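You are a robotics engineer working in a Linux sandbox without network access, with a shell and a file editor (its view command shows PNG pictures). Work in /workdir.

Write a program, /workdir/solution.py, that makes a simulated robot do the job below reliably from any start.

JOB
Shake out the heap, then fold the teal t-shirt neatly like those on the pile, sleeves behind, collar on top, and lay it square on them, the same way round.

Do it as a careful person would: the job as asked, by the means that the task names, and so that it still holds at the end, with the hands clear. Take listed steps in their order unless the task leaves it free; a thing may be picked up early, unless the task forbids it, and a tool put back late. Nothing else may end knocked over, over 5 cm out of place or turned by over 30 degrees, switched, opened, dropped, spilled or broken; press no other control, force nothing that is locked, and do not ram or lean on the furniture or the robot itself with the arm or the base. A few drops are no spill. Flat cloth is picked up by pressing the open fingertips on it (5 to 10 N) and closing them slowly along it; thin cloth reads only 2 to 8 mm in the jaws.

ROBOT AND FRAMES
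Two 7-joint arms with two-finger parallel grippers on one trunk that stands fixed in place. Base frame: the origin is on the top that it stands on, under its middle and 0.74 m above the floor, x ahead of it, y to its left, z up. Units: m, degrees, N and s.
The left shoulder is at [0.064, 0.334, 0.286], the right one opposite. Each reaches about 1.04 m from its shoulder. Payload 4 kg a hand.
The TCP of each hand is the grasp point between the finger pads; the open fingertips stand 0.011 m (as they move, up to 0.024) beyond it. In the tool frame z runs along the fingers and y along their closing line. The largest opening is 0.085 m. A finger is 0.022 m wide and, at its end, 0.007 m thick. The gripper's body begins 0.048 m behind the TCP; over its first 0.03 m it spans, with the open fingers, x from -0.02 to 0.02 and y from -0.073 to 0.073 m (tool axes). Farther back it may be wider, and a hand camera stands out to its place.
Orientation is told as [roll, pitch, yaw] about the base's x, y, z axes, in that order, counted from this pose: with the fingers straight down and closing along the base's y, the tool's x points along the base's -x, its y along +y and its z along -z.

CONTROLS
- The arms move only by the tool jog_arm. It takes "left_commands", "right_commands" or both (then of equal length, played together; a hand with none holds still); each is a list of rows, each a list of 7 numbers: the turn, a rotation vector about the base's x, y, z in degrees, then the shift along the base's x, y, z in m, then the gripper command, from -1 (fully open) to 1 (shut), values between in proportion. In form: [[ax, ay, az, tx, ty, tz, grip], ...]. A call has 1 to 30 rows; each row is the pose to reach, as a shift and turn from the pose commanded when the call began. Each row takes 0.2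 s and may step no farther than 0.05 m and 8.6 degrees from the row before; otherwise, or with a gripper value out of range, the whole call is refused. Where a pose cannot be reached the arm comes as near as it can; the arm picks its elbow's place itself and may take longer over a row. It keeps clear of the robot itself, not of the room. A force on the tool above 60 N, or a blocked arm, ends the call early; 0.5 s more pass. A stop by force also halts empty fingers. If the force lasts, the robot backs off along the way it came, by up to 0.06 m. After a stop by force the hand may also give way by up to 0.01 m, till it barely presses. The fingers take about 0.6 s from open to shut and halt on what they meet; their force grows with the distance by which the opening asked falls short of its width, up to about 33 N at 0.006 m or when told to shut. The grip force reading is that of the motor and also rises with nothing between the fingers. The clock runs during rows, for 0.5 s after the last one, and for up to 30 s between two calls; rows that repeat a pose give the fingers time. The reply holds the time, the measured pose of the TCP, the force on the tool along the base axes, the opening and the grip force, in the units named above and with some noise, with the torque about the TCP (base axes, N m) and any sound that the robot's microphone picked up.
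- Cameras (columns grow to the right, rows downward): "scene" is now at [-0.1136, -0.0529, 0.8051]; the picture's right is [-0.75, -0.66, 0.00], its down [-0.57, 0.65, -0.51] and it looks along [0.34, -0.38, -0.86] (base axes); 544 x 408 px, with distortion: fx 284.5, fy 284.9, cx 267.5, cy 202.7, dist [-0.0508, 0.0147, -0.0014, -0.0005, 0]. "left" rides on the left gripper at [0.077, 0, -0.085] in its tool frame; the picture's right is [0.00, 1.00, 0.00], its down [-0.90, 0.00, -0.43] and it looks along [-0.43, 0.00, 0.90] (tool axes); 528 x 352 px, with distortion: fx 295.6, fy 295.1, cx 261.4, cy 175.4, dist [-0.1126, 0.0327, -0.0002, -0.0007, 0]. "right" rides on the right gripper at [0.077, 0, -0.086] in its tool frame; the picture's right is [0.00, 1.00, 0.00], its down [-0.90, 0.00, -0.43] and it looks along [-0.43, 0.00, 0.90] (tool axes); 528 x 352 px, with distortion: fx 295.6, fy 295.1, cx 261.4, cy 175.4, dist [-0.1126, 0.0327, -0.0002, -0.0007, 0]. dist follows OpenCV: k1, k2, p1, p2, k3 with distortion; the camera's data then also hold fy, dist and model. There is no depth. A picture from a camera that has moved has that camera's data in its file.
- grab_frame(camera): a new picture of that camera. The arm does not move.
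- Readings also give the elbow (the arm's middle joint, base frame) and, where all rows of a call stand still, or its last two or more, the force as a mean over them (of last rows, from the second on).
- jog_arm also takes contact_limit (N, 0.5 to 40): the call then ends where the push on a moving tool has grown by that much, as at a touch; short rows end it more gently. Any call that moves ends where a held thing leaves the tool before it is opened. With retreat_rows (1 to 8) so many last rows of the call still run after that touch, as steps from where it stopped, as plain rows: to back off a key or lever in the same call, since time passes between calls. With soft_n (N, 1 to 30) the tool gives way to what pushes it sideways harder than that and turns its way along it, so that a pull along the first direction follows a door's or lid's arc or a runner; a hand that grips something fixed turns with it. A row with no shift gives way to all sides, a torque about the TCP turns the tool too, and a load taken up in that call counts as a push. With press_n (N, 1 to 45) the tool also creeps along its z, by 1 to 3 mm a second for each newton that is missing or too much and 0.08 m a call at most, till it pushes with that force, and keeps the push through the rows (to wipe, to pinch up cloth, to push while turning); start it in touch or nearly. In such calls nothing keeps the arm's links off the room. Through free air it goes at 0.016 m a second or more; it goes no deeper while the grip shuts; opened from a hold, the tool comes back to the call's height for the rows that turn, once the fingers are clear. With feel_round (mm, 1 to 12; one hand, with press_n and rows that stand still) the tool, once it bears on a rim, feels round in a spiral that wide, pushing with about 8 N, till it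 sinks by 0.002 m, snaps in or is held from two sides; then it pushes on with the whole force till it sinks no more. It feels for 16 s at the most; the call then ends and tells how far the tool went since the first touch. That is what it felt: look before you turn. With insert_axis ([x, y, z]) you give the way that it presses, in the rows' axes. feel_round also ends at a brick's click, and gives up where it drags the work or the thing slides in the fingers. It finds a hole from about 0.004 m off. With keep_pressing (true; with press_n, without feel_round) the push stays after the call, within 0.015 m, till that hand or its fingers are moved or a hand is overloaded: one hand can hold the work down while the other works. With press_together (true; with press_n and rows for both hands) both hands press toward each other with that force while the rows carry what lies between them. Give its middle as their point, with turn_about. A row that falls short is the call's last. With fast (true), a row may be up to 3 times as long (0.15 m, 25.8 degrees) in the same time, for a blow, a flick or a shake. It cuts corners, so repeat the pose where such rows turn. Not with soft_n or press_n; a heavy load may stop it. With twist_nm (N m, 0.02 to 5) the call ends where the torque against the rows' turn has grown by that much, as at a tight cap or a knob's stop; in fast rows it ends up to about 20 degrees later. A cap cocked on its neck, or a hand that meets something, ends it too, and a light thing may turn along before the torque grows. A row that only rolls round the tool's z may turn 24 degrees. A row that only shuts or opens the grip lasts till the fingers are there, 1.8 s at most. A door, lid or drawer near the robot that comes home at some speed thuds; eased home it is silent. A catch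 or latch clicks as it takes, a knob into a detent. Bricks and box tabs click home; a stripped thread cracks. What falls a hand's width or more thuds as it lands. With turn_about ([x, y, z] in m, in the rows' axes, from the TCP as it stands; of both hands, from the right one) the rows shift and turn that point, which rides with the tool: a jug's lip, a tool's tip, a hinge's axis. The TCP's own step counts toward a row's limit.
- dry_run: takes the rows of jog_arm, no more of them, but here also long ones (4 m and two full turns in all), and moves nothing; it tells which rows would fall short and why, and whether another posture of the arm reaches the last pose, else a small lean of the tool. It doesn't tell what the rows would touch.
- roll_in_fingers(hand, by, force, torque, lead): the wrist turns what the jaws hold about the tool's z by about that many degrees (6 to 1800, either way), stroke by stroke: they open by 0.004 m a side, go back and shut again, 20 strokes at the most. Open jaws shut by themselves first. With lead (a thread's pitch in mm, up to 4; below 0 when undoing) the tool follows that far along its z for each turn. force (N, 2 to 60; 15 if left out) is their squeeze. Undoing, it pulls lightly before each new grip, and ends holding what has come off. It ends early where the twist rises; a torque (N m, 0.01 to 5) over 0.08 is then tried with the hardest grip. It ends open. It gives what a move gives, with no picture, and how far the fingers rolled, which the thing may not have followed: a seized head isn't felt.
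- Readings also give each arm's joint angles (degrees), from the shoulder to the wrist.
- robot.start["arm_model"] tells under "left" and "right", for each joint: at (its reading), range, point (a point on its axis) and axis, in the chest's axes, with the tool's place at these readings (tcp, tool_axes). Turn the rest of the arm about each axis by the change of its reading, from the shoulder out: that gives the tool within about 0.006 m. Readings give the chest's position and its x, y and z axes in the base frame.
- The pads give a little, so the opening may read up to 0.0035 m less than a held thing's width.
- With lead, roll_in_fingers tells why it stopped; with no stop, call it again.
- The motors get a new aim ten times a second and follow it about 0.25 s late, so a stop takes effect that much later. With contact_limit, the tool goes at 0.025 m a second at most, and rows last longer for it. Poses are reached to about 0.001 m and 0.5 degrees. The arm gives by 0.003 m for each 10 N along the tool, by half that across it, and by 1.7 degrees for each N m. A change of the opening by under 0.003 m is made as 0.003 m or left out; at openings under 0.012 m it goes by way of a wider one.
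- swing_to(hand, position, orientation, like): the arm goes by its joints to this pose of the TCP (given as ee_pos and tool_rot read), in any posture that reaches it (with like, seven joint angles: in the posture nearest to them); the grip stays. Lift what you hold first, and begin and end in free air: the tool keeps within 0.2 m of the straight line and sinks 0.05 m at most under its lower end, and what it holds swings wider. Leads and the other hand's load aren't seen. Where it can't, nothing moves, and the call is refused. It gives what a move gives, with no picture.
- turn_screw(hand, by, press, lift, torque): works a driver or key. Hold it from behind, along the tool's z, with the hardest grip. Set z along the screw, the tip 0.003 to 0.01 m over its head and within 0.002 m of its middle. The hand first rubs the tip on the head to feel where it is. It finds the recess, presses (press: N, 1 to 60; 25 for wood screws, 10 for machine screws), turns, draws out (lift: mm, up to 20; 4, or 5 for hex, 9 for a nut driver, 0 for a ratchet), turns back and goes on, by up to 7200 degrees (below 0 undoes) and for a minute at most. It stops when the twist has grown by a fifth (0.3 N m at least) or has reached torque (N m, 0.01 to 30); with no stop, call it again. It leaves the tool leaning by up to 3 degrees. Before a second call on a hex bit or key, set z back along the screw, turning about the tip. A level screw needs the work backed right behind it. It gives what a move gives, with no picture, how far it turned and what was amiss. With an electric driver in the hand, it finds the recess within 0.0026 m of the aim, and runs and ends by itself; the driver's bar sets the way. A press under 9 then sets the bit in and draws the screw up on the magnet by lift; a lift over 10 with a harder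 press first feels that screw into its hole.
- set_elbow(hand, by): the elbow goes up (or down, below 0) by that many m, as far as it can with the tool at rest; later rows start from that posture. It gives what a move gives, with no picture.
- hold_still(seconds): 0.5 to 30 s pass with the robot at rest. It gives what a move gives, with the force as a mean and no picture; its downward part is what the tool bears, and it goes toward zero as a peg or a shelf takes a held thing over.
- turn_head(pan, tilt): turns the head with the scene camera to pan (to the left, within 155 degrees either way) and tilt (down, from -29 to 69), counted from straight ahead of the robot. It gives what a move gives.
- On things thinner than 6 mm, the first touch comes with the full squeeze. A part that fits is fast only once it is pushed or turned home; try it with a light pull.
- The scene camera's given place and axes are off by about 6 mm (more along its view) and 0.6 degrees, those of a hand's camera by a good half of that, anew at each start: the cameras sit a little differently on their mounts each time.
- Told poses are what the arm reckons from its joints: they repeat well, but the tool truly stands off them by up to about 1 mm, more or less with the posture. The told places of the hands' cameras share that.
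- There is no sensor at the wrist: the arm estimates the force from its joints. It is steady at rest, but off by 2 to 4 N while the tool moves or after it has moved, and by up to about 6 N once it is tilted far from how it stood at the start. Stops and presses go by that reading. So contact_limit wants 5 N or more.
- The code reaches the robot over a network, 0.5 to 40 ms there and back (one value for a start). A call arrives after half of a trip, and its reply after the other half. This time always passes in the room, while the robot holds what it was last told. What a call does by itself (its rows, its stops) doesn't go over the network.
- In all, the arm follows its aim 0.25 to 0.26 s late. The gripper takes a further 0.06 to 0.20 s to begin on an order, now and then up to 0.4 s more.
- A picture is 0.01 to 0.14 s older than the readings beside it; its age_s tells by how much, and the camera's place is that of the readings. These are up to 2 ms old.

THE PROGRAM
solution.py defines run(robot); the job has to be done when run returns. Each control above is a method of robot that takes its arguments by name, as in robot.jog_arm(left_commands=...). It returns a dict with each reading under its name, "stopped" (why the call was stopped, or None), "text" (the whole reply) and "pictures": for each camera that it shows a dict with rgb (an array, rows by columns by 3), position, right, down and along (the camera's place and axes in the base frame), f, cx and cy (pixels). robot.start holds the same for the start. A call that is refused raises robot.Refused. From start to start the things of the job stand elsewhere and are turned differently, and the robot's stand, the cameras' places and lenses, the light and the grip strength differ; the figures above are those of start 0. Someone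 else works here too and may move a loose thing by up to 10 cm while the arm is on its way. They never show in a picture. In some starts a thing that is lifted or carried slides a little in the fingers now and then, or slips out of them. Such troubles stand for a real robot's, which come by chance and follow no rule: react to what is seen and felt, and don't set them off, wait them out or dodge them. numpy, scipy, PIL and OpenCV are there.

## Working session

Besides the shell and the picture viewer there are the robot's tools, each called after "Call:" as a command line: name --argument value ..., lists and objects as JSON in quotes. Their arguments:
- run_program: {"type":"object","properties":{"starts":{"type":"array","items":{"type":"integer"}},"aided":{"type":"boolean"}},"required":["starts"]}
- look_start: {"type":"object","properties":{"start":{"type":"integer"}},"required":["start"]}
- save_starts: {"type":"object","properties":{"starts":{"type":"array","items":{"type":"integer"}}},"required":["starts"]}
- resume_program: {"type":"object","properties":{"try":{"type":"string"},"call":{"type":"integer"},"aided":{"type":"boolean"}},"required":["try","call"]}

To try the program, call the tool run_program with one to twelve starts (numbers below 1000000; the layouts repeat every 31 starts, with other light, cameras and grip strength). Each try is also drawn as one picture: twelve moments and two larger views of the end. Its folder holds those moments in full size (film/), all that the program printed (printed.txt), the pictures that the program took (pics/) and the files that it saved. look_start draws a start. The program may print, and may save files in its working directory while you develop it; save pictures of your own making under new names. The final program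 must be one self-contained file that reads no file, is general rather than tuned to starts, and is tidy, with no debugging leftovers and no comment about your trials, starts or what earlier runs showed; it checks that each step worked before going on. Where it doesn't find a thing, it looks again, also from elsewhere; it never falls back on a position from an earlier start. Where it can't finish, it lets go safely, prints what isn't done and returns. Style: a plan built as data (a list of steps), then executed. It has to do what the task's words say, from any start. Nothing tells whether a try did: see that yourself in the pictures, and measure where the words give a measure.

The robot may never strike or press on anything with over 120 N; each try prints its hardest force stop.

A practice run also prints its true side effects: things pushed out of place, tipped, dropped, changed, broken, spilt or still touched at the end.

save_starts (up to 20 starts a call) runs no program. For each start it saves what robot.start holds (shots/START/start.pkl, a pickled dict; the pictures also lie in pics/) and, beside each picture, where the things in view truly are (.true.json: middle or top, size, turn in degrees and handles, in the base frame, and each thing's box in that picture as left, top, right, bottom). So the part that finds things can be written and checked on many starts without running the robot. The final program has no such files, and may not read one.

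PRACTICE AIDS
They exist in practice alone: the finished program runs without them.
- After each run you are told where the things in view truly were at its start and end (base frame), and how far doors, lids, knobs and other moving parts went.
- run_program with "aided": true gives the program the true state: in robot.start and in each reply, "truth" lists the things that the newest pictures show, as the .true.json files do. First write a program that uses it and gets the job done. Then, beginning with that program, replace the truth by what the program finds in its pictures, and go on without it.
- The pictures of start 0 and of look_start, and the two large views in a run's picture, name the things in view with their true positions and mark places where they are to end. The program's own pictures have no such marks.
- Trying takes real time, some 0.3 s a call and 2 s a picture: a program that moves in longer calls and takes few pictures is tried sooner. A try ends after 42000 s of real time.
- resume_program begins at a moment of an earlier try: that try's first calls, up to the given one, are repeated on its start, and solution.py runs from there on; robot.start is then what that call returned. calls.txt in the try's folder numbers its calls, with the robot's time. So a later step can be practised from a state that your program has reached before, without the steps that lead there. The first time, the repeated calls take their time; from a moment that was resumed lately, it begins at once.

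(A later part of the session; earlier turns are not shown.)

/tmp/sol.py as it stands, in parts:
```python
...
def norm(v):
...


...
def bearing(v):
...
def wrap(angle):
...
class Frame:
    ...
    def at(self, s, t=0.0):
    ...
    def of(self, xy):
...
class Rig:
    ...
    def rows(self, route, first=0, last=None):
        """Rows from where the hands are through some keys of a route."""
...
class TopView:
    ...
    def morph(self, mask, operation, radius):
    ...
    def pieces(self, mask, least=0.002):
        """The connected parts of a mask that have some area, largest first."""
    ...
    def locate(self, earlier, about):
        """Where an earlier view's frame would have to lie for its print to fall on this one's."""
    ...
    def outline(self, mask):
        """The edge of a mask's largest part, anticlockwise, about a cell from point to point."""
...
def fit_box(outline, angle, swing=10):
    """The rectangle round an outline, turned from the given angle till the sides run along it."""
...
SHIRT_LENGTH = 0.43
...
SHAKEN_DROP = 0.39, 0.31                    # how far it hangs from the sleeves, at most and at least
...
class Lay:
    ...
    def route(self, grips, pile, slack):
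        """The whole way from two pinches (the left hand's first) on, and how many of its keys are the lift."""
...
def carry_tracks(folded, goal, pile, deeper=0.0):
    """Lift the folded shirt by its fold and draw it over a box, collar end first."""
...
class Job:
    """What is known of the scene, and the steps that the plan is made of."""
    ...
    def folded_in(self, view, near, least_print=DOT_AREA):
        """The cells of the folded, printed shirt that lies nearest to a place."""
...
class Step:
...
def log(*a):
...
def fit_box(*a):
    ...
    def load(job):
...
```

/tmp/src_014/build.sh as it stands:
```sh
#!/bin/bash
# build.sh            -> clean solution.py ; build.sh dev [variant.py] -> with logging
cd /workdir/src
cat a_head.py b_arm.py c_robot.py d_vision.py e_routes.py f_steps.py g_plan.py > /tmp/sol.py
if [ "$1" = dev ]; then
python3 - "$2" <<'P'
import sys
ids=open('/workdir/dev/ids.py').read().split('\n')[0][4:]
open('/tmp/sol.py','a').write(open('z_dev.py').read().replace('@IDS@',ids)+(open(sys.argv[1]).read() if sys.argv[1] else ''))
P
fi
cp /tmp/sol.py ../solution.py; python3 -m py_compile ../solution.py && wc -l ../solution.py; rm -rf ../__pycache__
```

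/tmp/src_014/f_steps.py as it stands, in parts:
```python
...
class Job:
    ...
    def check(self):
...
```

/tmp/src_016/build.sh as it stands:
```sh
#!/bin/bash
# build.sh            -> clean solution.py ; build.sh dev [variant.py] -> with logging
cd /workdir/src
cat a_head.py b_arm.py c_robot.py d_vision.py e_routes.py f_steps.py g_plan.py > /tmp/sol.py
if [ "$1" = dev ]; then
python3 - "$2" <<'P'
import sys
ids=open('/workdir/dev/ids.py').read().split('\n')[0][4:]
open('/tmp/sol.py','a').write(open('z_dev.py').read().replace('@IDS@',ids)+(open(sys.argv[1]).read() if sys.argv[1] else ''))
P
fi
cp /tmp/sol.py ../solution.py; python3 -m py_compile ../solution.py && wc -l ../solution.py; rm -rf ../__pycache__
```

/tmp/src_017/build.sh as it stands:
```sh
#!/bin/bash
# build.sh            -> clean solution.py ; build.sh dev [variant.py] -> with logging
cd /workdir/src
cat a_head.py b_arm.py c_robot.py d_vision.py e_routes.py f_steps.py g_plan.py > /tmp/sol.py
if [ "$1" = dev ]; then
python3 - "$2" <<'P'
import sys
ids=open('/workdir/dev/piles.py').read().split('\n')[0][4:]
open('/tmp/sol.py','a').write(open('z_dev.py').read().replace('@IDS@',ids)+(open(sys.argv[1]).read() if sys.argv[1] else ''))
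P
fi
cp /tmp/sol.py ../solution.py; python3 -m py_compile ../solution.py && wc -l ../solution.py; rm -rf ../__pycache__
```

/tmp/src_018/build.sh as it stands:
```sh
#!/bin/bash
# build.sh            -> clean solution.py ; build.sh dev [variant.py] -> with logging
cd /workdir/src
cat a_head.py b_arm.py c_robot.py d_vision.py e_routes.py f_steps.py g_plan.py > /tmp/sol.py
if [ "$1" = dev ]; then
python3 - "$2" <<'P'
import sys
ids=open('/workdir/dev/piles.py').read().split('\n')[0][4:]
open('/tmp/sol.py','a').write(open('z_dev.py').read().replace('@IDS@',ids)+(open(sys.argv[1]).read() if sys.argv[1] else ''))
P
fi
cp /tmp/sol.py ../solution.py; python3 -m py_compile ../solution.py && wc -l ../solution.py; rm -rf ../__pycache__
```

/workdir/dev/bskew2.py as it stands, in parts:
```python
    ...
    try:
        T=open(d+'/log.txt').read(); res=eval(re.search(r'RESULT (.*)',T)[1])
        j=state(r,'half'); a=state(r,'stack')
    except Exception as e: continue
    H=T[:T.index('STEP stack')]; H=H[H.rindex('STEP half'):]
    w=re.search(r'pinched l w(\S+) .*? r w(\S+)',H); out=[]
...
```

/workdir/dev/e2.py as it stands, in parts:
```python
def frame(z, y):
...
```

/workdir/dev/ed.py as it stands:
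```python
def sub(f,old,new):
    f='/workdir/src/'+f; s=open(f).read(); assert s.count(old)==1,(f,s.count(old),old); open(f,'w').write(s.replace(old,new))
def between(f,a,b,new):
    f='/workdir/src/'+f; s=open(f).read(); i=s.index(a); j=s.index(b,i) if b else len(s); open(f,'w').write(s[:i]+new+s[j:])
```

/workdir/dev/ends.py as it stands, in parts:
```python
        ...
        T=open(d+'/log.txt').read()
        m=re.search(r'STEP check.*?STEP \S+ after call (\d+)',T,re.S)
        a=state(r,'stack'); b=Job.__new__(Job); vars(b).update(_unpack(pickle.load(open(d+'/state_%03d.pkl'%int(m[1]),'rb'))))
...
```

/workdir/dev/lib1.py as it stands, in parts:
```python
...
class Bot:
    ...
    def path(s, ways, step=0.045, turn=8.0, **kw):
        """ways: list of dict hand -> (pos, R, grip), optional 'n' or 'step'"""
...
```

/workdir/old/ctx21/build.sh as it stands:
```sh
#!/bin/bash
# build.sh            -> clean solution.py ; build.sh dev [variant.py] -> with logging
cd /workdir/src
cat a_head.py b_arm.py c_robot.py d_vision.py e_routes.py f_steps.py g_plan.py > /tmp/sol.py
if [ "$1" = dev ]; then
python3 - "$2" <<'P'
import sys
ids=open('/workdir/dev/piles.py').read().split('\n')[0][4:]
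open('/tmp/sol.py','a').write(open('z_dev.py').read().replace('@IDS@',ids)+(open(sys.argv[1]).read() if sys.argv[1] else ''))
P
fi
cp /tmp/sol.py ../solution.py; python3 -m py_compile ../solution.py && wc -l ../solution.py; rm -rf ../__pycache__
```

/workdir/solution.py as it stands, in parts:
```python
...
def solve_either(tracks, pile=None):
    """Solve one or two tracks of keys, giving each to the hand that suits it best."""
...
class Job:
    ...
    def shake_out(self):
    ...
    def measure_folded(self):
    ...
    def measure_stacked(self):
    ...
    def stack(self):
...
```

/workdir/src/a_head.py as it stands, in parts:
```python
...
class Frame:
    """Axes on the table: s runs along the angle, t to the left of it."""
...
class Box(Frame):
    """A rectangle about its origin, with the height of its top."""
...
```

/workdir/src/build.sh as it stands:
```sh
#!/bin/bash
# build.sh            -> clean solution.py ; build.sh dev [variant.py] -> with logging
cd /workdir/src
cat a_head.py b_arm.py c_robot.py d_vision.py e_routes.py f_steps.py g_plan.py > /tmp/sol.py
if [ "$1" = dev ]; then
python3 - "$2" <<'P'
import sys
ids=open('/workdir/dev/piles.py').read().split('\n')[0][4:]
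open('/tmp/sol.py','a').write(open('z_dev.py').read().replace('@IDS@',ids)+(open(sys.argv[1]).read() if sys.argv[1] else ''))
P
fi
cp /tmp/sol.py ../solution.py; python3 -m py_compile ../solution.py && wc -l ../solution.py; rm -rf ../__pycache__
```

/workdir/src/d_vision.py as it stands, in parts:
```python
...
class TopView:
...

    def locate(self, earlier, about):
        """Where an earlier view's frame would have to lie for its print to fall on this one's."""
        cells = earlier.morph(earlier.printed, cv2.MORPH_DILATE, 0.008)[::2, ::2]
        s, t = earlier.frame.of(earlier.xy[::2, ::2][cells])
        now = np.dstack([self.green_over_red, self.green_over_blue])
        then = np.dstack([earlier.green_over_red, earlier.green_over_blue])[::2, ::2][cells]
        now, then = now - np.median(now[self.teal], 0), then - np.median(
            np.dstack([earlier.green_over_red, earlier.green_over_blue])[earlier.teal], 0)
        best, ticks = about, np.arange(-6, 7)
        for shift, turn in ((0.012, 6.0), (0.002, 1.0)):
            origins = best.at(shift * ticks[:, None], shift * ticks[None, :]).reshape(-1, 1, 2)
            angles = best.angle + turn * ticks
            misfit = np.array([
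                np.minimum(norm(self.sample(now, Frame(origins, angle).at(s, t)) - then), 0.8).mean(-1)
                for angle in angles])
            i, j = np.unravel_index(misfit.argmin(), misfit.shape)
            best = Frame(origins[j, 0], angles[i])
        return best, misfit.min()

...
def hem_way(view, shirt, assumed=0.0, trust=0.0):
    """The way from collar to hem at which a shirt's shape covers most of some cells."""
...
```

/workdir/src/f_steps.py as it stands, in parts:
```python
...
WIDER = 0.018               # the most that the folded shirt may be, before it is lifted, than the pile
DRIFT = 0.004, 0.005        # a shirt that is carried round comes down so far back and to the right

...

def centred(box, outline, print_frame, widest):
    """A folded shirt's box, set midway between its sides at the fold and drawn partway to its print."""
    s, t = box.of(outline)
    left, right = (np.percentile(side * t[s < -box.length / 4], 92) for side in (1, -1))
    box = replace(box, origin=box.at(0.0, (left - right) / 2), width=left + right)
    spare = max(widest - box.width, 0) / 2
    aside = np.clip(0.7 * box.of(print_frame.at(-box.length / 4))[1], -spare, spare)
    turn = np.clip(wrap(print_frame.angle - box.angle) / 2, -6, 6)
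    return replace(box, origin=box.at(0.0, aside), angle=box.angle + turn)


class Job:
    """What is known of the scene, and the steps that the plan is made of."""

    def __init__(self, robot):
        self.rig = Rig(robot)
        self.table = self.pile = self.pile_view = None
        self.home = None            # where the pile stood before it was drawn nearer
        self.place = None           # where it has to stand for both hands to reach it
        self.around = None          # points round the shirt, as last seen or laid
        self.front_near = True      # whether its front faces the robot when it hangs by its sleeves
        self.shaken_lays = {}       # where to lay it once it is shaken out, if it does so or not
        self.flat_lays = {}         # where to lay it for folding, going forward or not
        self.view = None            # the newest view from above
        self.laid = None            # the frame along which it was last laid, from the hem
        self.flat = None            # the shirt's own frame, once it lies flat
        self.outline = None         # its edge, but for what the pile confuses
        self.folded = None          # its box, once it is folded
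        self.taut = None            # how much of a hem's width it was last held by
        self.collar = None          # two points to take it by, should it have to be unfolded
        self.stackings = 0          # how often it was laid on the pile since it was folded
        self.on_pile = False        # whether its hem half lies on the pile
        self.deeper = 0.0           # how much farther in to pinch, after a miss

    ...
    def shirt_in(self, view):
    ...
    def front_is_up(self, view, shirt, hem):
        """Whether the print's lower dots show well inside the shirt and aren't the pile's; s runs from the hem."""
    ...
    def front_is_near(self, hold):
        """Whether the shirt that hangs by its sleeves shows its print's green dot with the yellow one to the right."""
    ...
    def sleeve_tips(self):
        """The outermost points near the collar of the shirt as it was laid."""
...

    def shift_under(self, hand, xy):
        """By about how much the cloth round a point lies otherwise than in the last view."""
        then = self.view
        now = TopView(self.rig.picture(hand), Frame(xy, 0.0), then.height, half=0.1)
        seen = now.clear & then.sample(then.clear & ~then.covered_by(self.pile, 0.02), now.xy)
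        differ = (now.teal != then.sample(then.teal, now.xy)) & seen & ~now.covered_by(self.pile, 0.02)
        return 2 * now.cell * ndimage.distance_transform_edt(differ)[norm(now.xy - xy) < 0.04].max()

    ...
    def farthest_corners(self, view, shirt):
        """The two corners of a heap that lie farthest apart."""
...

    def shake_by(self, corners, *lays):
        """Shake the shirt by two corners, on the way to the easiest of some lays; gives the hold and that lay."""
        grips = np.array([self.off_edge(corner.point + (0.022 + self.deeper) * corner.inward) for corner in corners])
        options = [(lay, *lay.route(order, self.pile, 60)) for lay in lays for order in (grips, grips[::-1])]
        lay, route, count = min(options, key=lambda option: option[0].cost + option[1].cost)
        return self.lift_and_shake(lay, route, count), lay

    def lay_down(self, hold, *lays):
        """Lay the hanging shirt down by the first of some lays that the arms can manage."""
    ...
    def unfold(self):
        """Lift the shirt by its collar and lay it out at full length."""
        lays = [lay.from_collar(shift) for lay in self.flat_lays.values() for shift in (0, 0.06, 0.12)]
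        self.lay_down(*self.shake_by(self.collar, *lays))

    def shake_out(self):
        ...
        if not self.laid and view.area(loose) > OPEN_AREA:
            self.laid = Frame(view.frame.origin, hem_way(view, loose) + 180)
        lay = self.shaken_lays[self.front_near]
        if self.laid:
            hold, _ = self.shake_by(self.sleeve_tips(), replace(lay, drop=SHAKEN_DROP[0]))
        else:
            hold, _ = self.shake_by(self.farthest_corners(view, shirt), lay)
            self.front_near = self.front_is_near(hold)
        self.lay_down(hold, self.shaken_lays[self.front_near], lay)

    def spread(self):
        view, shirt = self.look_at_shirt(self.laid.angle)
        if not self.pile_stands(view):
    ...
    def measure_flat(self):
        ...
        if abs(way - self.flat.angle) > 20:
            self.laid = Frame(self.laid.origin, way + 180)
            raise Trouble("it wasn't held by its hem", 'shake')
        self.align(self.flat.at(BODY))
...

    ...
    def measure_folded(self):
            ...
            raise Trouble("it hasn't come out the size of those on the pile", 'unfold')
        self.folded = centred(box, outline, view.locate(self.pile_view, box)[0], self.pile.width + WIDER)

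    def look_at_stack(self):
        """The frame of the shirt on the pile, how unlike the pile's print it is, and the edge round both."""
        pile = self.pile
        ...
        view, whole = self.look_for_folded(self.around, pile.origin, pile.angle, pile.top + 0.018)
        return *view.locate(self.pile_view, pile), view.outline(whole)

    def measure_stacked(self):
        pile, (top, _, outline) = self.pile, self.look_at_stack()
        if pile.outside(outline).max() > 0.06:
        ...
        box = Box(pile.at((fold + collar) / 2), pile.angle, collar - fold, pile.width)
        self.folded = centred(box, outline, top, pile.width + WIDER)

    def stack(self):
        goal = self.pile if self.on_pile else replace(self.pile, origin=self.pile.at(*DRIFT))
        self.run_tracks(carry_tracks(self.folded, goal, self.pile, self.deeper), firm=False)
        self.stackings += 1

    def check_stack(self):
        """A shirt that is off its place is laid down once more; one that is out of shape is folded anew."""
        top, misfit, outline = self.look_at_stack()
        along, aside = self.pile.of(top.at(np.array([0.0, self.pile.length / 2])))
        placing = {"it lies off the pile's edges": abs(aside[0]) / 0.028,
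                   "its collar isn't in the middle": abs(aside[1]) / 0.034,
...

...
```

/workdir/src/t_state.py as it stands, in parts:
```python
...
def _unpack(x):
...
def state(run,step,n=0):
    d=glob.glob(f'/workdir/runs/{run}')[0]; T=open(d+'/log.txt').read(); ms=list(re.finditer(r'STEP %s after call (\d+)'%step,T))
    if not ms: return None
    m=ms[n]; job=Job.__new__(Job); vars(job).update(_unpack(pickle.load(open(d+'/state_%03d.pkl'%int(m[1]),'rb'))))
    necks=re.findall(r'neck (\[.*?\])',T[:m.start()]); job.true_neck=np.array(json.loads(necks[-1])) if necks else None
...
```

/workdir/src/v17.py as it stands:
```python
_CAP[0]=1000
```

```bash
cd /workdir/src; cat > ../dev/rows.py <<'E'
"""does the line of the lower dots before the carry predict the print's place after it?"""
from t_state import *
from t_state import _unpack
import copy
def dots(v,fr,pv):
    """centroids of blue, purple, red"""
    near=norm(v.xy-fr.at(-0.07))<0.065
    gr,gb=v.green_over_red-np.median(v.green_over_red[v.teal]),v.green_over_blue-np.median(v.green_over_blue[v.teal])
    low=v.morph(near&v.cloth&~v.teal&(gb<0.2),cv2.MORPH_OPEN,0.004)
    h=gr-gb
    blue=low&(gb<-0.25)&(h>0.0); red=low&(gr<-0.9)&(gb>-0.25)
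    return [v.xy[v.pieces(m,0.0001)[0]].mean(0) for m in (blue,red)]
G={}
for d in sorted(sum([glob.glob('/workdir/runs/'+g) for g in sys.argv[1:]],[])):
    r=os.path.basename(d); lay=int(r.split('start')[1])%31
    try:
        T=open(d+'/log.txt').read()
        m=re.search(r'STEP check.*?STEP \S+ after call (\d+)',T,re.S)
        if len(re.findall('STEP stack',T[:m.start()]))!=1: continue
        a=state(r,'stack'); b=Job.__new__(Job); vars(b).update(_unpack(pickle.load(open(d+'/state_%03d.pkl'%int(m[1]),'rb'))))
        res=eval(re.search(r'RESULT (.*)',T)[1])
        pv=a.pile_view; pr=a.view.locate(pv,a.folded)[0]; fin=b.view.locate(pv,b.pile)[0]
        lv=copy.copy(pv); lv.printed=pv.lower_print&(pv.frame.of(pv.xy)[0]<np.median(pv.frame.of(pv.xy[pv.printed])[0]))
        lo=a.view.locate(lv,pr)[0]
        B0,R0=dots(pv,pv.frame,pv); B,R=dots(a.view,pr,pv); B1,R1=dots(b.view,fin,pv)
    except Exception as e: print(r,repr(e)[:60]); continue
    a0=wrap(bearing(B0-R0)-90-pv.frame.angle)
    s,t=b.pile.of(b.view.outline(b.folded_in(b.view,b.pile.origin)))
    row=[res[3],wrap(bearing(B1-R1)-90-b.pile.angle),wrap(pr.angle-a.folded.angle),wrap(lo.angle-a.folded.angle),wrap(bearing(B-R)-90-a.folded.angle),a0,1000*b.pile.of((B1+R1)/2)[1],1000*a.folded.of((B+R)/2)[1],1000*res[2],500*(t[s>0].max()+t[s>0].min())]
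    k='B' if a.on_pile else 'T'; G.setdefault(k,[]).append(row)
    if '-v' in sys.argv: print(k,r[-3:],lay,np.round(row))
np.set_printoptions(linewidth=200,suppress=True)
print('turn rowend print lower row a0 t_end t_before aside shoulders')
for k,X in G.items():
    X=np.array(X); np.save('/tmp/X%s.npy'%k,X); print(k,len(X),X.mean(0).round(1),X.std(0).round(1)); print(np.corrcoef(X.T)[[0,1,6,8,9]].round(2))
E
PYTHONPATH=.:../dev:$PYTHONPATH python3 ../dev/rows.py '03[1-8]_*' '040_*' 2>&1 | tail -22
```

```text
036_start633 AttributeError("'NoneType' object has no attribute 'start'")
036_start634 AttributeError("'NoneType' object has no attribute 'start'")
036_start636 AttributeError("'NoneType' object has no attribute 'start'")
036_start637 AttributeError("'NoneType' object has no attribute 'start'")
036_start638 AttributeError("'NoneType' object has no attribute 'start'")
036_start640 AttributeError("'NoneType' object has no attribute 'start'")
036_start642 AttributeError("'NoneType' object has no attribute 'start'")
037_start651 IndexError('list index out of range')
037_start665 AttributeError("'NoneType' object has no attribute 'start'")
turn rowend print lower row a0 t_end t_before aside shoulders
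B 33 [-1.7  1.   0.2  1.2  2.5  2.7  5.7  0.9  1.3 -0.9] [ 4.7  5.5  2.5  4.8  6.2  0.4  7.3  3.5 10.4  7. ]
[[ 1.    0.91  0.26  0.66  0.74  0.14  0.2   0.33  0.78  0.63]
 [ 0.91  1.    0.39  0.76  0.8   0.1   0.36  0.35  0.81  0.58]
 [ 0.2   0.36  0.15  0.17  0.15 -0.45  1.    0.53  0.76  0.3 ]
 [ 0.78  0.81  0.25  0.51  0.57 -0.14  0.76  0.54  1.    0.61]
 [ 0.63  0.58  0.09  0.35  0.49  0.15  0.3  -0.09  0.61  1.  ]]
T 58 [-0.3  2.2 -0.3  0.7  2.7  2.5  3.5  3.2  0.8  1.3] [2.9 3.5 1.3 2.1 1.9 0.5 6.  2.1 6.9 6.6]
[[ 1.    0.86  0.32  0.38  0.5  -0.17 -0.02  0.16  0.57  0.4 ]
 [ 0.86  1.    0.14  0.47  0.51 -0.09  0.19  0.15  0.69  0.42]
 [-0.02  0.19  0.06  0.22  0.04 -0.16  1.    0.16  0.79  0.16]
 [ 0.57  0.69  0.16  0.38  0.31 -0.15  0.79  0.21  1.    0.42]
 [ 0.4   0.42 -0.17  0.08  0.03 -0.09  0.16 -0.44  0.42  1.  ]]
```

```bash
cd /workdir/src; python3 - <<'E'
s=open('../dev/rows.py').read()
s=s.replace("        B0,R0=dots","        lv2=copy.copy(lv); tt=pv.frame.of(pv.xy)[1]; lv2.printed=lv.printed&(np.abs(tt-tt[lv.printed].mean())>0.02); lo2=a.view.locate(lv2,pr)[0]\n        lv3=copy.copy(lv); lv3.printed=pv.lower_print; lo3=a.view.locate(lv3,pr)[0]\n        B0,R0=dots")
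s=s.replace("t[s>0].min())]","t[s>0].min()),wrap(lo2.angle-a.folded.angle),wrap(lo3.angle-a.folded.angle),wrap(a.folded.angle-(a.pile.angle if a.on_pile else fit_box(a.view.outline(a.folded_in(a.view,a.folded.origin)),a.flat.angle).angle))]")
s=s.replace("print(r,repr(e)[:60]); ","")
s+='''
    Y=X[:,0]+X[:,-1]
    print('now rms',np.sqrt((X[:,0]**2).mean()).round(1),'no turn',Y.mean().round(1),Y.std().round(1))
    for name,cols in dict(pr=[2],lower=[3],row=[4],outer=[10],lowp=[11],prlower=[2,3],prrow=[2,4],prouter=[2,10]).items():
        A=np.c_[X[:,cols]+X[:,-1:],np.ones(len(X))]; c=np.linalg.lstsq(A,Y,rcond=None)[0]; print(' ',name,c.round(2),(Y-A@c).std().round(1))
'''
open('../dev/rows.py','w').write(s)
E
PYTHONPATH=.:../dev:$PYTHONPATH python3 ../dev/rows.py '02[789]_*' '03[0-8]_*' '040_*' 2>&1 | grep -v '^ *\[' | tail -24
```

```text
turn rowend print lower row a0 t_end t_before aside shoulders
B 58 [-0.4  2.2  0.9  1.9  3.3  2.7  6.6  1.3  4.  -0.5  1.8  1.9  0.5] [ 5.3  5.9  3.1  5.   6.2  0.4  9.6  5.1 14.8  7.5  4.9  5.   1.9]
now rms 5.3 no turn 0.2 6.3
  pr [ 1.04 -1.35] 4.0
  lower [ 0.85 -1.9 ] 3.4
  row [ 0.72 -2.61] 3.4
  outer [ 0.87 -1.88] 3.4
  lowp [ 0.85 -1.9 ] 3.4
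  prlower [ 0.33  0.65 -1.9 ] 3.2
  prrow [ 0.42  0.53 -2.47] 3.1
  prouter [ 0.3   0.68 -1.86] 3.3
T 74 [-0.6  1.9 -0.3  0.6  2.4  2.4  2.2  3.2 -1.1 -0.2  0.6  0.6 -0.3] [2.8 3.3 1.4 2.  1.9 0.7 6.7 2.  8.1 7.1 1.9 2.  1.1]
now rms 2.8 no turn -0.9 3.3
  pr [ 0.81 -0.4 ] 2.6
  lower [ 0.68 -1.08] 2.7
  row [ 0.8  -2.62] 2.4
  outer [ 0.84 -1.18] 2.4
  lowp [ 0.68 -1.08] 2.7
  prlower [ 0.48  0.36 -0.7 ] 2.5
  prrow [ 0.15  0.69 -2.29] 2.4
  prouter [ 0.19  0.7  -1.02] 2.4
```

```bash
cd /workdir/runs; for f in 0*/log.txt; do n=$(grep -c RESULT $f); if [ $n -gt 1 ] && grep -q -- "-> top" $f; then echo $f; grep -E "RESULT|-> top|-> unf|-> None" $f | cut -c1-90; fi; done; ls | tail -3; cat ../src/v18.py ../src/v21.py; sed -n 1,35p ../src/v20.py; sed -n '/def pinch(/,/^    def [a-z_]*(/p' ../src/c_robot.py
```

```text
028_start344/log.txt
 354.8  2619    RESULT (0.018, 0.032, 0.016, 5.0, 0.136)
 366.3  2627 TROUBLE it lies off the pile's edges -> top l w0.0852 g0 z0.270 F[-1.2, -2.5,
 404.6  2906    RESULT (0.014, 0.004, 0.014, 3.0, 0.116)
028_start357/log.txt
 509.5  3660    RESULT (0.026, -0.014, 0.071, 16.0, 0.326)
 518.8  3666 TROUBLE its collar isn't in the middle -> top l w0.0296 g0 z0.270 F[0.2, 0.6,
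 557.5  3978    RESULT (0.034, -0.026, 0.048, 10.0, 0.343)
 583.6  4039 TROUBLE the right hand caught no cloth -> None l w0.0024 g37 z0.065 F[-1.3, 3
 696.7  4697 TROUBLE the left hand caught no cloth -> None l w0.0000 g34 z0.029 F[-3.1, 4.
 723.0  4795 TROUBLE the left hand caught no cloth -> None l w0.0000 g24 z0.042 F[0.2, 5.1
 747.1  4873 TROUBLE the left hand caught no cloth -> None l w0.0000 g34 z0.041 F[-0.1, 1.
028_start360/log.txt
 362.1  2299    RESULT (0.01, 0.008, -0.01, 1.0, 0.131)
 740.3  4246    RESULT (0.013, 0.024, -0.008, -1.0, 0.153)
 753.2  4254 TROUBLE it lies off the pile's edges -> top l w0.0304 g0 z0.270 F[-1.9, 1.5, 
 801.8  4451    RESULT (0.028, 0.014, 0.006, 4.0, 0.128)
028_start369/log.txt
 375.9  2780    RESULT (0.022, 0.034, -0.018, -6.0, 0.152)
 386.8  2788 TROUBLE it lies off the pile's edges -> top l w0.0299 g0 z0.270 F[1.1, -0.3, 
 430.4  3075    RESULT (0.024, 0.017, -0.018, -2.0, 0.109)
029_start375/log.txt
 358.1  2767    RESULT (0.028, 0.026, 0.004, 1.0, 0.129)
 369.5  2776 TROUBLE something sticks out -> top l w0.0853 g0 z0.269 F[-0.1, -1.6, 0.7] r 
 407.6  3171    RESULT (0.034, 0.002, -0.002, -3.0, 0.162)
 773.0  5575 TROUBLE the left hand caught no cloth -> None l w0.0000 g25 z0.031 F[-0.1, -1
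029_start388/log.txt
 357.3  2795    RESULT (0.03, 0.034, 0.0, 0.0, 0.153)
 365.8  2802 TROUBLE something sticks out -> top l w0.0299 g0 z0.270 F[0.0, -2.5, 1.6] r w
 400.4  3190    RESULT (0.046, 0.014, -0.002, -4.0, 0.146)
 478.5  3899 TROUBLE the right hand caught no cloth -> None l w0.0044 g23 z0.030 F[-3.2, -
 518.6  4143 TROUBLE the right hand caught no cloth -> None l w0.0055 g14 z0.033 F[-0.8, -
 552.5  4256 TROUBLE the right hand caught no cloth -> None l w0.0073 g14 z0.029 F[-1.0, -
 591.2  4374 TROUBLE the right hand caught no cloth -> None l w0.0053 g16 z0.029 F[-1.6, -
030_start406/log.txt
 365.4  3048    RESULT (0.022, -0.007, 0.027, 13.0, 0.133)
 377.0  3057 TROUBLE its collar isn't in the middle -> top l w0.0853 g0 z0.270 F[-1.1, -1.
 415.7  3333    RESULT (0.026, -0.036, 0.034, 13.0, 0.247)
 427.3  3341 TROUBLE its collar isn't in the middle -> None l w0.0853 g0 z0.270 F[1.5, 0.0
 789.0  5873    RESULT (0.016, -0.001, 0.006, 0.0, 0.124)
030_start419/log.txt
 363.8  2597    RESULT (0.021, 0.04, -0.024, -7.0, 0.129)
 375.1  2606 TROUBLE its collar isn't in the middle -> top l w0.0851 g0 z0.270 F[-2.8, -2.
 426.9  3116    RESULT (0.027, 0.02, -0.024, -8.0, 0.121)
 438.4  3124 TROUBLE its collar isn't in the middle -> None l w0.0851 g0 z0.270 F[-0.3, -1
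 716.1  5465 TROUBLE the shirt has come down on the pile -> top l w0.0851 g0 z0.270 F[1.1,
 726.3  5473 TROUBLE I can't make out a folded shirt -> None l w0.0851 g0 z0.455 F[-0.2, -
 744.1  5563 TROUBLE the right hand caught no cloth -> None l w0.0029 g19 z0.056 F[2.4, 0.
 759.8  5718 TROUBLE the right hand caught no cloth -> None l w0.0021 g20 z0.045 F[-1.2, 0
 775.5  5860 TROUBLE the left hand caught no cloth -> None l w0.0000 g15 z0.039 F[2.6, -2.
 795.2  5934 TROUBLE the left hand caught no cloth -> None l w0.0000 g16 z0.076 F[-0.8, -1
 826.7  5972 TROUBLE a move was stopped (stopped in row 5 (right hand): the force on the t
 850.8  6014 TROUBLE a move was stopped (stopped in row 5 (right hand): the force on the t
 892.4  6300 TROUBLE the right hand caught no cloth -> None l w0.0553 g4 z0.039 F[1.4, -4.
 919.9  6429 TROUBLE a move was stopped (stopped in row 5 (right hand): the force on the t
031_start437/log.txt
 371.8  2720    RESULT (0.008, -0.012, 0.022, 4.0, 0.142)
 383.2  2729 TROUBLE its collar isn't in the middle -> top l w0.0853 g0 z0.270 F[1.0, -1.2
 427.3  3123    RESULT (0.01, -0.025, 0.018, 1.0, 0.242)
031_start468/log.txt
 378.2  2590    RESULT (0.023, -0.002, 0.014, 2.0, 0.13)
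 389.7  2598 TROUBLE something sticks out -> top l w0.0853 g0 z0.270 F[0.9, -0.6, 2.1] r w
 434.8  3020    RESULT (0.039, -0.024, 0.01, 0.0, 0.228)
 446.9  3028 TROUBLE something sticks out -> None l w0.0853 g0 z0.270 F[0.8, -1.3, 1.4] r 
 525.5  3345 TROUBLE the left hand caught no cloth -> None l w0.0000 g26 z0.064 F[2.0, -0.
 977.9  5378 TROUBLE the left hand caught no cloth -> None l w0.0000 g25 z0.063 F[1.2, 0.0
 988.3  5405 TROUBLE the left hand caught no cloth -> None l w0.0000 g22 z0.062 F[3.7, 0.2
 998.6  5430 TROUBLE the left hand caught no cloth -> None l w0.0000 g23 z0.063 F[2.6, -1.
033_start534/log.txt
 379.8  2411    RESULT (0.019, 0.002, -0.0, 0.0, 0.137)
 389.3  2418 TROUBLE forced -> top l w0.0299 g0 z0.270 F[0.1, -0.6, -1.0] r w0.0849 g0 z0.
 440.6  2850    RESULT (0.021, -0.01, -0.01, -2.0, 0.119)
033_start535/log.txt
 409.8  2279    RESULT (0.022, -0.006, -0.004, -2.0, 0.114)
 419.5  2286 TROUBLE forced -> top l w0.0301 g0 z0.270 F[-0.5, -0.1, -1.0] r w0.0851 g0 z0
 465.6  2774    RESULT (0.03, -0.03, -0.016, -5.0, 0.202)
033_start536/log.txt
 395.4  2084 TROUBLE the right hand caught no cloth -> None l w0.0048 g17 z0.027 F[-1.8, -
 481.2  2790    RESULT (0.014, 0.014, 0.016, 3.0, 0.161)
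 490.1  2796 TROUBLE forced -> top l w0.0300 g0 z0.270 F[1.6, -0.8, 0.3] r w0.0852 g0 z0.2
 532.9  3008    RESULT (0.036, -0.01, -0.012, -7.0, 0.133)
033_start537/log.txt
 376.7  2357    RESULT (0.012, -0.014, 0.006, 4.0, 0.138)
 386.2  2363 TROUBLE forced -> top l w0.0300 g0 z0.270 F[1.0, 0.6, -0.8] r w0.0851 g0 z0.2
 427.9  2711    RESULT (0.024, -0.04, 0.002, 1.0, 0.297)
033_start539/log.txt
 387.6  2401    RESULT (0.013, 0.007, 0.007, 0.0, 0.127)
 396.3  2407 TROUBLE forced -> top l w0.0295 g0 z0.270 F[0.7, -0.9, -0.5] r w0.0853 g0 z0.
 439.8  2764    RESULT (0.032, -0.014, -0.002, -2.0, 0.11)
033_start540/log.txt
 380.8  2286    RESULT (0.04, -0.004, 0.0, 1.0, 0.212)
 389.2  2292 TROUBLE forced -> top l w0.0300 g0 z0.270 F[-0.7, 1.5, -2.0] r w0.0848 g0 z0.
 434.7  2738    RESULT (0.032, -0.018, -0.014, -3.0, 0.207)
033_start544/log.txt
 383.4  2555    RESULT (0.012, -0.006, -0.018, -6.0, 0.156)
 393.1  2563 TROUBLE forced -> top l w0.0305 g0 z0.270 F[0.0, -1.6, -0.3] r w0.0851 g0 z0.
 441.4  2912    RESULT (0.02, -0.028, -0.023, -9.0, 0.244)
033_start547/log.txt
 364.6  2208    RESULT (0.023, -0.02, 0.008, 4.0, 0.129)
 373.3  2214 TROUBLE forced -> top l w0.0305 g0 z0.270 F[1.6, -1.0, -1.5] r w0.0853 g0 z0.
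 416.9  2629    RESULT (0.025, -0.05, 0.002, 0.0, 0.267)
033_start550/log.txt
 363.9  2298    RESULT (0.005, -0.01, 0.0, 0.0, 0.132)
 373.9  2305 TROUBLE forced -> top l w0.0302 g0 z0.270 F[0.0, -1.2, 0.1] r w0.0853 g0 z0.2
 418.5  2678    RESULT (0.017, -0.033, -0.006, -1.0, 0.256)
033_start551/log.txt
 377.0  2441    RESULT (0.014, -0.012, 0.004, 1.0, 0.133)
 386.6  2448 TROUBLE forced -> top l w0.0300 g0 z0.270 F[0.2, 1.3, -0.2] r w0.0853 g0 z0.2
 428.0  2789    RESULT (0.029, -0.022, 0.004, 0.0, 0.209)
033_start552/log.txt
 382.1  2395    RESULT (0.016, -0.016, -0.002, 0.0, 0.125)
 391.6  2402 TROUBLE forced -> top l w0.0303 g0 z0.270 F[-0.9, -2.0, -2.4] r w0.0849 g0 z0
 436.5  2798    RESULT (0.028, -0.043, -0.021, -12.0, 0.26)
033_start554/log.txt
 387.7  2393    RESULT (0.018, -0.026, 0.002, 0.0, 0.198)
 395.9  2399 TROUBLE forced -> top l w0.0296 g0 z0.270 F[1.2, -0.9, 1.3] r w0.0853 g0 z0.2
 438.7  2785    RESULT (0.026, -0.04, -0.008, 1.0, 0.276)
035_start600/log.txt
 396.3  2284    RESULT (0.026, 0.005, -0.017, -9.0, 0.15)
 409.1  2293 TROUBLE its collar isn't in the middle -> top l w0.0300 g0 z0.270 F[0.9, -1.0
 463.4  2631    RESULT (0.012, -0.0, -0.012, -5.0, 0.136)
037_start652/log.txt
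 390.3  2848    RESULT (0.012, 0.012, 0.02, 6.0, 0.138)
 403.0  2857 TROUBLE its collar isn't in the middle -> top l w0.0304 g0 z0.270 F[2.1, -0.6
 439.9  3058    RESULT (0.022, 0.004, 0.004, -5.0, 0.141)
038_start693/log.txt
 376.9  2142    RESULT (0.008, 0.01, 0.02, 6.0, 0.161)
 387.9  2148 TROUBLE its collar isn't in the middle -> top l w0.0852 g0 z0.270 F[-0.4, 0.3
 439.1  2319    RESULT (0.01, -0.002, 0.002, 0.0, 0.133)
040_start745/log.txt
 403.9  2156    RESULT (0.014, 0.019, -0.02, -11.0, 0.144)
 416.9  2164 TROUBLE its collar isn't in the middle -> top l w0.0296 g0 z0.269 F[0.3, -2.0
 470.0  2370    RESULT (0.021, 0.01, -0.022, -9.0, 0.154)
 483.0  2377 TROUBLE its collar isn't in the middle -> None l w0.0296 g0 z0.269 F[1.3, -0.
040_start762
040_start763
040_start769
def variant(s):
    global SLEEVE_BACK
    SLEEVE_BACK=0.045 if s in (9,5,13,26,6,19) else 0.025
_CAP[0]=520; _END[0]='unfold'
_fn=Job.front_is_near
def _fn2(job,hold):
    seen=_fn(job,hold); t=[t for t in job.rig.state.get('truth') or [] if t['name']=='teal t-shirt' and 'own_corners' in t]
    if not t: return seen
    d=norm(np.array(t[0]['own_corners'])-job.rig.pose('left')[:3]); log('   truly near',bool(d[3]<d[2]),d)
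    return bool(d[3]<d[2])
Job.front_is_near=_fn2
_CAP[0]=600; _END[0]='unfold'
_V={'first':1,'second':1,'n':0}
def variant(s):
    _V.update(first=3 if s in (5,20,18,27) else 1,second=0 if s in (22,17,1,8,18) else 1); log('variant',s,_V)
def _trace(rig,tag,frame=None):
    out=rig.robot.grab_frame(camera='scene'); _CALLS[0]+=1; _N[0]+=1; d=out['pictures']['scene']
    pickle.dump((dict(d),frame and (frame.origin,frame.angle)),open('s%02d_%s.pkl'%(_N[0],tag),'wb'))
    t=[t for t in out.get('truth') or [] if t['name']=='teal t-shirt']
    if t and 'own_corners' in t[0]:
        P=np.array(t[0]['own_corners']+[t[0]['neck']]); log('   trace',tag,*['%s(%.0f %.0f %.0f)'%(n,*(1000*np.array(frame.of(p[:2]))),1000*p[2]) for n,p in zip(('hem','hem','slv','slv','neck'),P)],'open',t[0].get('lies_open'))
_sal=Job.shake_and_lay
def _sal2(self,lay,route,lift_count):
    if lay.width!=HEM_HOLD: return _sal(self,lay,route,lift_count)
    rig=self.rig; first=_V['n']==0; _V['n']+=1; f=lay.frame
    self.grasp(route); _trace(rig,'pinched',f)
    self.laid, self.collar, self.on_pile = None, None, False
    self.around = bounds(lay.frame.at(*mirrored(FLAT_EDGE * [lay.run / SHIRT_LENGTH, 1]).T), 0.04)
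    rig.follow(route, 2, lift_count); rig.raise_elbows()
    hold = self.stretch(lay); _trace(rig,'hung',f)
    for _ in range(_V['first'] if first else 1):
        self.shake(hold if not _ else self.hold(), 0.0 if _ else 0.012); _trace(rig,'shaken',f)
    K=lambda part:{h:t[part] for h,t in lay.held_at(hold[4] - 0.008).lay_keys(self.pile, hold[3]).items()}
    if first:
        rig.follow(self.route_on(K(slice(0,6))),1); _trace(rig,'laid1',f)
        rig.follow(self.route_on(K(slice(4,None,-1))),1); _trace(rig,'hung2',f)
        if _V['second']: self.shake(self.hold(),0.0); _trace(rig,'shaken2',f)
    r=self.route_on(K(slice(None))); rig.follow(r,1,7); _trace(rig,'laid2' if first else 'laid3',f); rig.follow(r,7)
    self.laid = lay.frame
    return hold[4]
Job.shake_and_lay=_sal2
_mf=Job.measure_flat
def _mf2(job):
    _mf(job); log('   FULL',np.mean([job.out(k,0.05) for k in (1,-1)]))
    if _V['n']==1 and not job.on_pile: raise Trouble('forced','spread')
Job.measure_flat=_mf2
_CAP[0]=620; _END[0]='unfold'
    def pinch(self, route, firm=True):
        """Come down from a route's first keys, press the fingertips on the cloth and close."""
        above = {hand: poses + np.r_[0.04 * UP, 0, 0, 0] for hand, poses in route.poses.items()}
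        try:
            self.follow(replace(route, poses=above), 1, 2)
            self.follow(route, 1, 2, contact_limit=BUMP)
        except Trouble as trouble:
            raise Missed(str(trouble)) from trouble
        commands = {}
        for hand, keys in route.keys.items():
            shut = [[0, 0, 0, *keys[1].slide.tolist(), 0, 1]] * (2 if keys[1].slide.any() else 1)
            commands[hand + '_commands'] = [[0] * 6 + [grip_command(keys[1].gap)]] * 3 + shut
            self.gap[hand] = 0.0
        self.call('jog_arm', **commands, press_n=PRESS)
        untried = set(route.keys)
        while firm and (weak := {hand for hand in untried if self.state[hand + '_gripper_force'] < FIRM_GRIP}):
            self.work_fingers(weak, [0.0, 0.011, 0.0], 0.004)
            untried -= weak
        for hand in route.keys:
            if not self.holds(hand) or firm and self.state[hand + '_gripper_force'] < NO_GRIP:
                raise Missed(f'the {hand} hand caught no cloth')

    def feel_height(self, xy):
```

```bash
cd /workdir/src; cat > /tmp/e.py <<'E'
import sys; sys.path.insert(0,'../dev')
from ed import sub
f='d_vision.py'
sub(f,'''    def locate(self, earlier, about):
        """Where an earlier view's frame would have to lie for its print to fall on this one's."""
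        cells = earlier.morph(earlier.printed, cv2.MORPH_DILATE, 0.008)[::2, ::2]
''','''    def locate(self, earlier, about, share=100):
        """Where an earlier view's frame must lie for its print, or its lower share, to fall on this one's."""
        rows = earlier.frame.of(earlier.xy)[0]
        dots = earlier.printed & (rows <= np.percentile(rows[earlier.printed], share))
        cells = earlier.morph(dots, cv2.MORPH_DILATE, 0.008)[::2, ::2]
''')
f='f_steps.py'
s=open(f).read()
i=s.index('def centred('); j=s.index('class Job:')
s=s[:i]+s[j:]
open(f,'w').write(s)
sub(f,'''    def shift_under(self, hand, xy):''','''    def centred(self, box, outline):
        """A folded shirt's box, set midway between its sides at the fold and drawn partway to its print.

        The dots next to the fold show how the top layer will hang from it.
        """
        (s, t), pivot = box.of(outline), -box.length / 4
        left, right = (np.percentile(side * t[s < pivot], 92) for side in (1, -1))
        dots, _ = self.view.locate(self.pile_view, self.view.locate(self.pile_view, box)[0], share=50)
        middle, spare = (left - right) / 2, max(self.pile.width + WIDER - left - right, 0) / 2
        aside = np.clip(0.7 * (box.of(dots.at(pivot))[1] - middle), -spare, spare)
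        turn = np.clip(0.7 * wrap(dots.angle - box.angle), -7, 7)
        axis = Frame(box.at(pivot, middle + aside), box.angle + turn)
        return Box(axis.at(-pivot), axis.angle, box.length, left + right)

    def shift_under(self, hand, xy):''')
sub(f,'centred(box, outline, view.locate(self.pile_view, box)[0], self.pile.width + WIDER)','self.centred(box, outline)')
sub(f,'centred(box, outline, top, pile.width + WIDER)','self.centred(box, outline)')
sub(f,'pile, (top, _, outline) = self.pile, self.look_at_stack()','pile, outline = self.pile, self.look_at_stack()')
sub(f,'''        """The frame of the shirt on the pile, how unlike the pile's print it is, and the edge round both."""''','''        """The edge round the pile and the shirt on it."""''')
sub(f,'''        return *view.locate(self.pile_view, pile), view.outline(whole)''','''        return view.outline(whole)''')
sub(f,'''        top, misfit, outline = self.look_at_stack()
''','''        outline = self.look_at_stack()
        top, misfit = self.view.locate(self.pile_view, self.pile)
''')
sub(f,'''DRIFT = 0.004, 0.005        # a shirt that is carried round comes down so far back and to the right''','''DRIFT = 0.004, 0.005, 1.2   # it comes down so far back, to the right if it was carried round, and clockwise''')
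sub(f,'''        goal = self.pile if self.on_pile else replace(self.pile, origin=self.pile.at(*DRIFT))
''','''        pile, (back, right, turn) = self.pile, DRIFT
        goal = replace(pile, origin=pile.at(back, 0.0 if self.on_pile else right), angle=pile.angle + turn)
''')
sub(f,'carry_tracks(self.folded, goal, self.pile, self.deeper)','carry_tracks(self.folded, goal, pile, self.deeper)')
sub(f,'''        self.front_near = True      # whether its front faces the robot when it hangs by its sleeves
        self.shaken_lays = {}       # where to lay it once it is shaken out, if it does so or not
''','''        self.shaken_lays = {}       # where to lay it once it is shaken out, with its front to the robot or not
''')
sub(f,'''    def shake_by(self, corners, *lays):
        """Shake the shirt by two corners, on the way to the easiest of some lays; gives the hold and that lay."""
''','''    def shake_by(self, corners, lays, turned_lays):
        """Shake the shirt by two corners, on the way to the easiest of some lays; gives the hold and that lay.

        The left hand takes the first corner, or for a turned lay the second.
        """
''')
sub(f,'''        options = [(lay, *lay.route(order, self.pile, 60)) for lay in lays for order in (grips, grips[::-1])]
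''','''        options = [(lay, *lay.route(order, self.pile, 60))
                   for order, some in ((grips, lays), (grips[::-1], turned_lays)) for lay in some]
''')
sub(f,'self.shake_by(self.collar, *lays)','self.shake_by(self.collar, lays, lays)')
sub(f,'''        lay = self.shaken_lays[self.front_near]
        if self.laid:
            hold, _ = self.shake_by(self.sleeve_tips(), replace(lay, drop=SHAKEN_DROP[0]))
        else:
            hold, _ = self.shake_by(self.farthest_corners(view, shirt), lay)
            self.front_near = self.front_is_near(hold)
        self.lay_down(hold, self.shaken_lays[self.front_near], lay)
''','''        if self.laid:
            face_up = self.front_is_up(view, shirt, self.laid)
            lays = ([replace(self.shaken_lays[near], drop=SHAKEN_DROP[0])] for near in (face_up, not face_up))
            self.lay_down(*self.shake_by(self.sleeve_tips(), *lays))
        else:
            likely = self.shaken_lays[True]
            hold, _ = self.shake_by(self.farthest_corners(view, shirt), [likely], [likely])
            self.lay_down(hold, self.shaken_lays[self.front_is_near(hold)], likely)
''')
sub(f,'''            self.laid = Frame(view.frame.origin, hem_way(view, loose) + 180)
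''','''            to_hem = Frame(view.frame.origin, hem_way(view, loose))
            self.laid = Frame(to_hem.at(SHIRT_LENGTH / 2), to_hem.angle + 180)
''')
sub(f,'''            self.laid = Frame(self.laid.origin, way + 180)
''','''            self.laid = Frame(Frame(view.frame.origin, way).at(SHIRT_LENGTH / 2), way + 180)
''')
E
python3 /tmp/e.py; sed -n '/^class Frame/,/^class Box/p' a_head.py; cat > ../dev/near2.py <<'E'
from t_state import *
from t_state import _unpack
def ld(d,n):
    j=Job.__new__(Job); vars(j).update(_unpack(pickle.load(open(d+'/state_%03d.pkl'%int(n),'rb')))); return j
for d in sorted(sum([glob.glob('/workdir/runs/'+g) for g in sys.argv[1:]],[])):
    T=open(d+'/log.txt').read()
    for m in re.finditer(r'STEP shake after call (\d+)\n((?:(?!STEP).)*)STEP spread after call (\d+)\n(?:(?!STEP).)*?front up (\w+)',T,re.S):
        try: a,b=ld(d,m[1]),ld(d,m[3])
        except Exception: continue
        if not a.laid: continue
        v=b.view; up=a.front_is_up(v,a.shirt_in(v),a.laid)
        g=re.search(r'route \S+ l at (\[.*?\]).*? r at (\[.*?\])',m[2]); first=a.laid.of(np.array(eval(g[1])))[1]>a.laid.of(np.array(eval(g[2])))[1]
        near=up==first; fw=abs(wrap(b.laid.angle))<100
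        print(d[-12:],'up',up,'first',first,'fw',fw,'pred',fw==near,'seen',m[4],'' if str(fw==near)==m[4] else '<<<<')
E
PYTHONPATH=.:../dev:$PYTHONPATH python3 ../dev/near2.py '02[789]_*' '03[0-8]_*' '040_*'
```

```text
class Frame:
    """Axes on the table: s runs along the angle, t to the left of it."""
    origin: np.ndarray
    angle: float

    def at(self, s, t=0.0):
        s, t = np.asarray(s)[..., None], np.asarray(t)[..., None]
        return self.origin + s * heading(self.angle) + t * heading(self.angle + 90)

    def of(self, xy):
        d = xy - self.origin
        return (d * heading(self.angle)).sum(-1), (d * heading(self.angle + 90)).sum(-1)


@dataclass
class Box(Frame):
027_start325 up True first True fw True pred True seen False <<<<
028_start349 up True first True fw True pred True seen True 
028_start349 up False first False fw True pred True seen False <<<<
028_start355 up True first True fw True pred True seen True 
028_start355 up False first True fw True pred False seen False 
028_start357 up True first True fw True pred True seen True 
028_start357 up False first False fw True pred True seen True 
028_start369 up False first True fw True pred False seen False 
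028_start369 up False first True fw True pred False seen False 
029_start375 up False first False fw True pred True seen True 
029_start375 up False first False fw True pred True seen True 
029_start388 up False first False fw True pred True seen True 
029_start388 up False first False fw True pred True seen True 
030_start406 up False first False fw True pred True seen False <<<<
030_start406 up True first False fw True pred False seen False 
031_start468 up False first False fw True pred True seen False <<<<
031_start468 up True first False fw True pred False seen False 
031_start468 up False first False fw True pred True seen True 
031_start481 up False first False fw True pred True seen True 
031_start481 up False first False fw True pred True seen True 
031_start481 up False first False fw True pred True seen True 
032_start509 up True first True fw True pred True seen True 
034_start570 up True first True fw True pred True seen True 
034_start570 up False first False fw True pred True seen True 
034_start570 up False first False fw True pred True seen True 
034_start577 up False first True fw True pred False seen False 
035_start603 up False first False fw True pred True seen False <<<<
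035_start603 up True first False fw True pred False seen False 
035_start603 up False first False fw True pred True seen False <<<<
035_start605 up False first False fw True pred True seen True 
035_start605 up False first False fw True pred True seen True 
035_start605 up False first True fw True pred False seen False 
035_start605 up False first True fw True pred False seen False 
035_start605 up False first True fw True pred False seen True <<<<
037_start656 up False first False fw False pred False seen False 
037_start665 up False first False fw False pred False seen False 
040_start745 up False first True fw False pred True seen True 
040_start745 up True first False fw False pred True seen True 
040_start745 up True first False fw False pred True seen True 
040_start745 up True first False fw False pred True seen True 
040_start745 up True first False fw False pred True seen True 
040_start745 up True first False fw False pred True seen True 
040_start745 up True first False fw False pred True seen True 
040_start745 up True first False fw False pred True seen True 
040_start753 up False first False fw False pred False seen False 
```

```bash
cd /workdir/src; grep -n "centred\|front_near\|look_at_stack" t_mock.py z_dev.py; ./build.sh dev v17.py; (OMP_NUM_THREADS=1 OPENBLAS_NUM_THREADS=1 PYTHONPATH=.:../dev:$PYTHONPATH python3 t_mock.py 14 3 0 2>&1 | tail -8 | cut -c1-200); cat > ../dev/cen.py <<'E'
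from t_state import *
for d in sorted(sum([glob.glob('/workdir/runs/'+g) for g in sys.argv[1:]],[])):
    r=os.path.basename(d); a=state(r,'stack')
    if not a: continue
    old=a.folded; v=a.view
    if a.on_pile:
        a.look_at_stack=lambda:v.outline(a.folded_in(v,a.pile.origin)); a.measure_stacked()
    else:
        a.look_at_shirt=lambda *x:(v,None); a.measure_folded()
    out=[]; a.run_tracks=lambda tr,firm=True:out.append(solve_either(tr,a.pile)); a.stack()
    print(r,a.on_pile,np.round(1000*np.array(old.of(a.folded.origin))),round(wrap(a.folded.angle-old.angle),1),round(a.folded.length-old.length,3),round(a.folded.width-old.width,3),'cost %.1f'%out[0].cost)
a=state('040_start745','shake',2); v=a.view; a.look_at_shirt=lambda *x:(v,a.shirt_in(v)); a.lift_and_shake=lambda l,r,c:print('lay',l.forward,l.frame,r.cost); a.lay_down=lambda *x:None; a.shake_out()
E
PYTHONPATH=.:../dev:$PYTHONPATH python3 ../dev/cen.py '040_*' '038_*'; ./build.sh; awk 'length>120' ../solution.py; python3 -m pyflakes ../solution.py
```

```text
2082 ../solution.py
14 t 369.4 routes 0.0 4.7 4.3 10.8 3.6 7.2 9.4
3 t 365.9 routes 0.0 10.2 4.0 0.2 0.5 15.1 11.5
0 t 414.1 routes 0.0 12.6 6.5 1.6 1.2 25.8 0.0 17.8 0.0 
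      MOCK strain l,r,crowd ([13.6, 0.0, 0.0], 0, 1, 'half', 'span 0.73 bend 84 twist 107 rad 0.71 body 0.017 own 0.615 low 0.178') 
      MOCK strain l,r,crowd ([13.6, 0.0, 0.0], 0, 1, 'half', 'span 0.73 bend 84 twist 107 rad 0.71 body 0.017 own 0.615 low 0.178') 
      MOCK strain l,r,crowd ([10.1, 0.0, 0.0], 0, 4, 'half', 'span 0.72 bend 81 twist 107 rad 0.71 body 0.017 own 0.615 low 0.161')
038_start684 True [ 0. -2.] 0.2 0.0 0.0 cost 11.5
038_start686 True [0. 3.] 0.6 0.0 0.0 cost 11.4
038_start689 False [0. 5.] 2.0 0.0 0.0 cost 13.8
038_start691 False [0. 1.] 0.2 0.0 0.0 cost 13.2
038_start692 False [0. 1.] 0.2 0.0 0.0 cost 13.8
038_start693 True [-0.  9.] 4.5 0.0 0.0 cost 13.9
038_start694 False [ 0. -0.] 0.0 0.0 0.0 cost 13.9
038_start696 False [-0. -0.] 0.3 0.0 0.0 cost 8.9
038_start697 False [-0. -0.] -0.7 0.0 0.0 cost 19.2
038_start702 False [-0. -0.] -1.0 0.0 0.0 cost 12.1
038_start704 False [ 0. -1.] 0.8 0.0 0.0 cost 12.3
038_start712 False [0. 3.] 0.8 0.0 0.0 cost 11.3
040_start745 True [-0. -6.] -3.5 0.0 0.0 cost 9.0
040_start748 True [0. 3.] 0.8 0.0 0.0 cost 11.5
040_start751 False [ 0. -2.] -0.1 0.0 0.0 cost 12.4
040_start753 False [ 0. -4.] -1.0 0.0 0.0 cost 12.9
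040_start755 True [-0. -4.] -3.5 0.0 0.0 cost 10.8
040_start757 False [0. 0.] 0.0 0.0 0.0 cost 15.5
040_start758 False [-0. -3.] -2.1 0.0 0.0 cost 9.6
040_start759 False [0. 4.] 1.0 0.0 0.0 cost 12.1
040_start760 True [-0. -2.] 0.2 0.0 0.0 cost 9.0
040_start762 True [-0. -6.] -3.7 0.0 0.0 cost 10.4
040_start763 False [0. 1.] 0.2 0.0 0.0 cost 16.4
040_start769 False [ 0. -1.] 0.8 0.0 0.0 cost 12.6
lay True Frame(origin=array([0.2512345 , 0.12325462]), angle=np.float64(-67.27554736072295)) 3.384703328027293
1930 ../solution.py
python3.13: No module named pyflakes
```

```bash
cd /workdir; mkdir -p old/ctx22a; cp src/*.py src/build.sh old/ctx22a/
```

```text
(no output)
```

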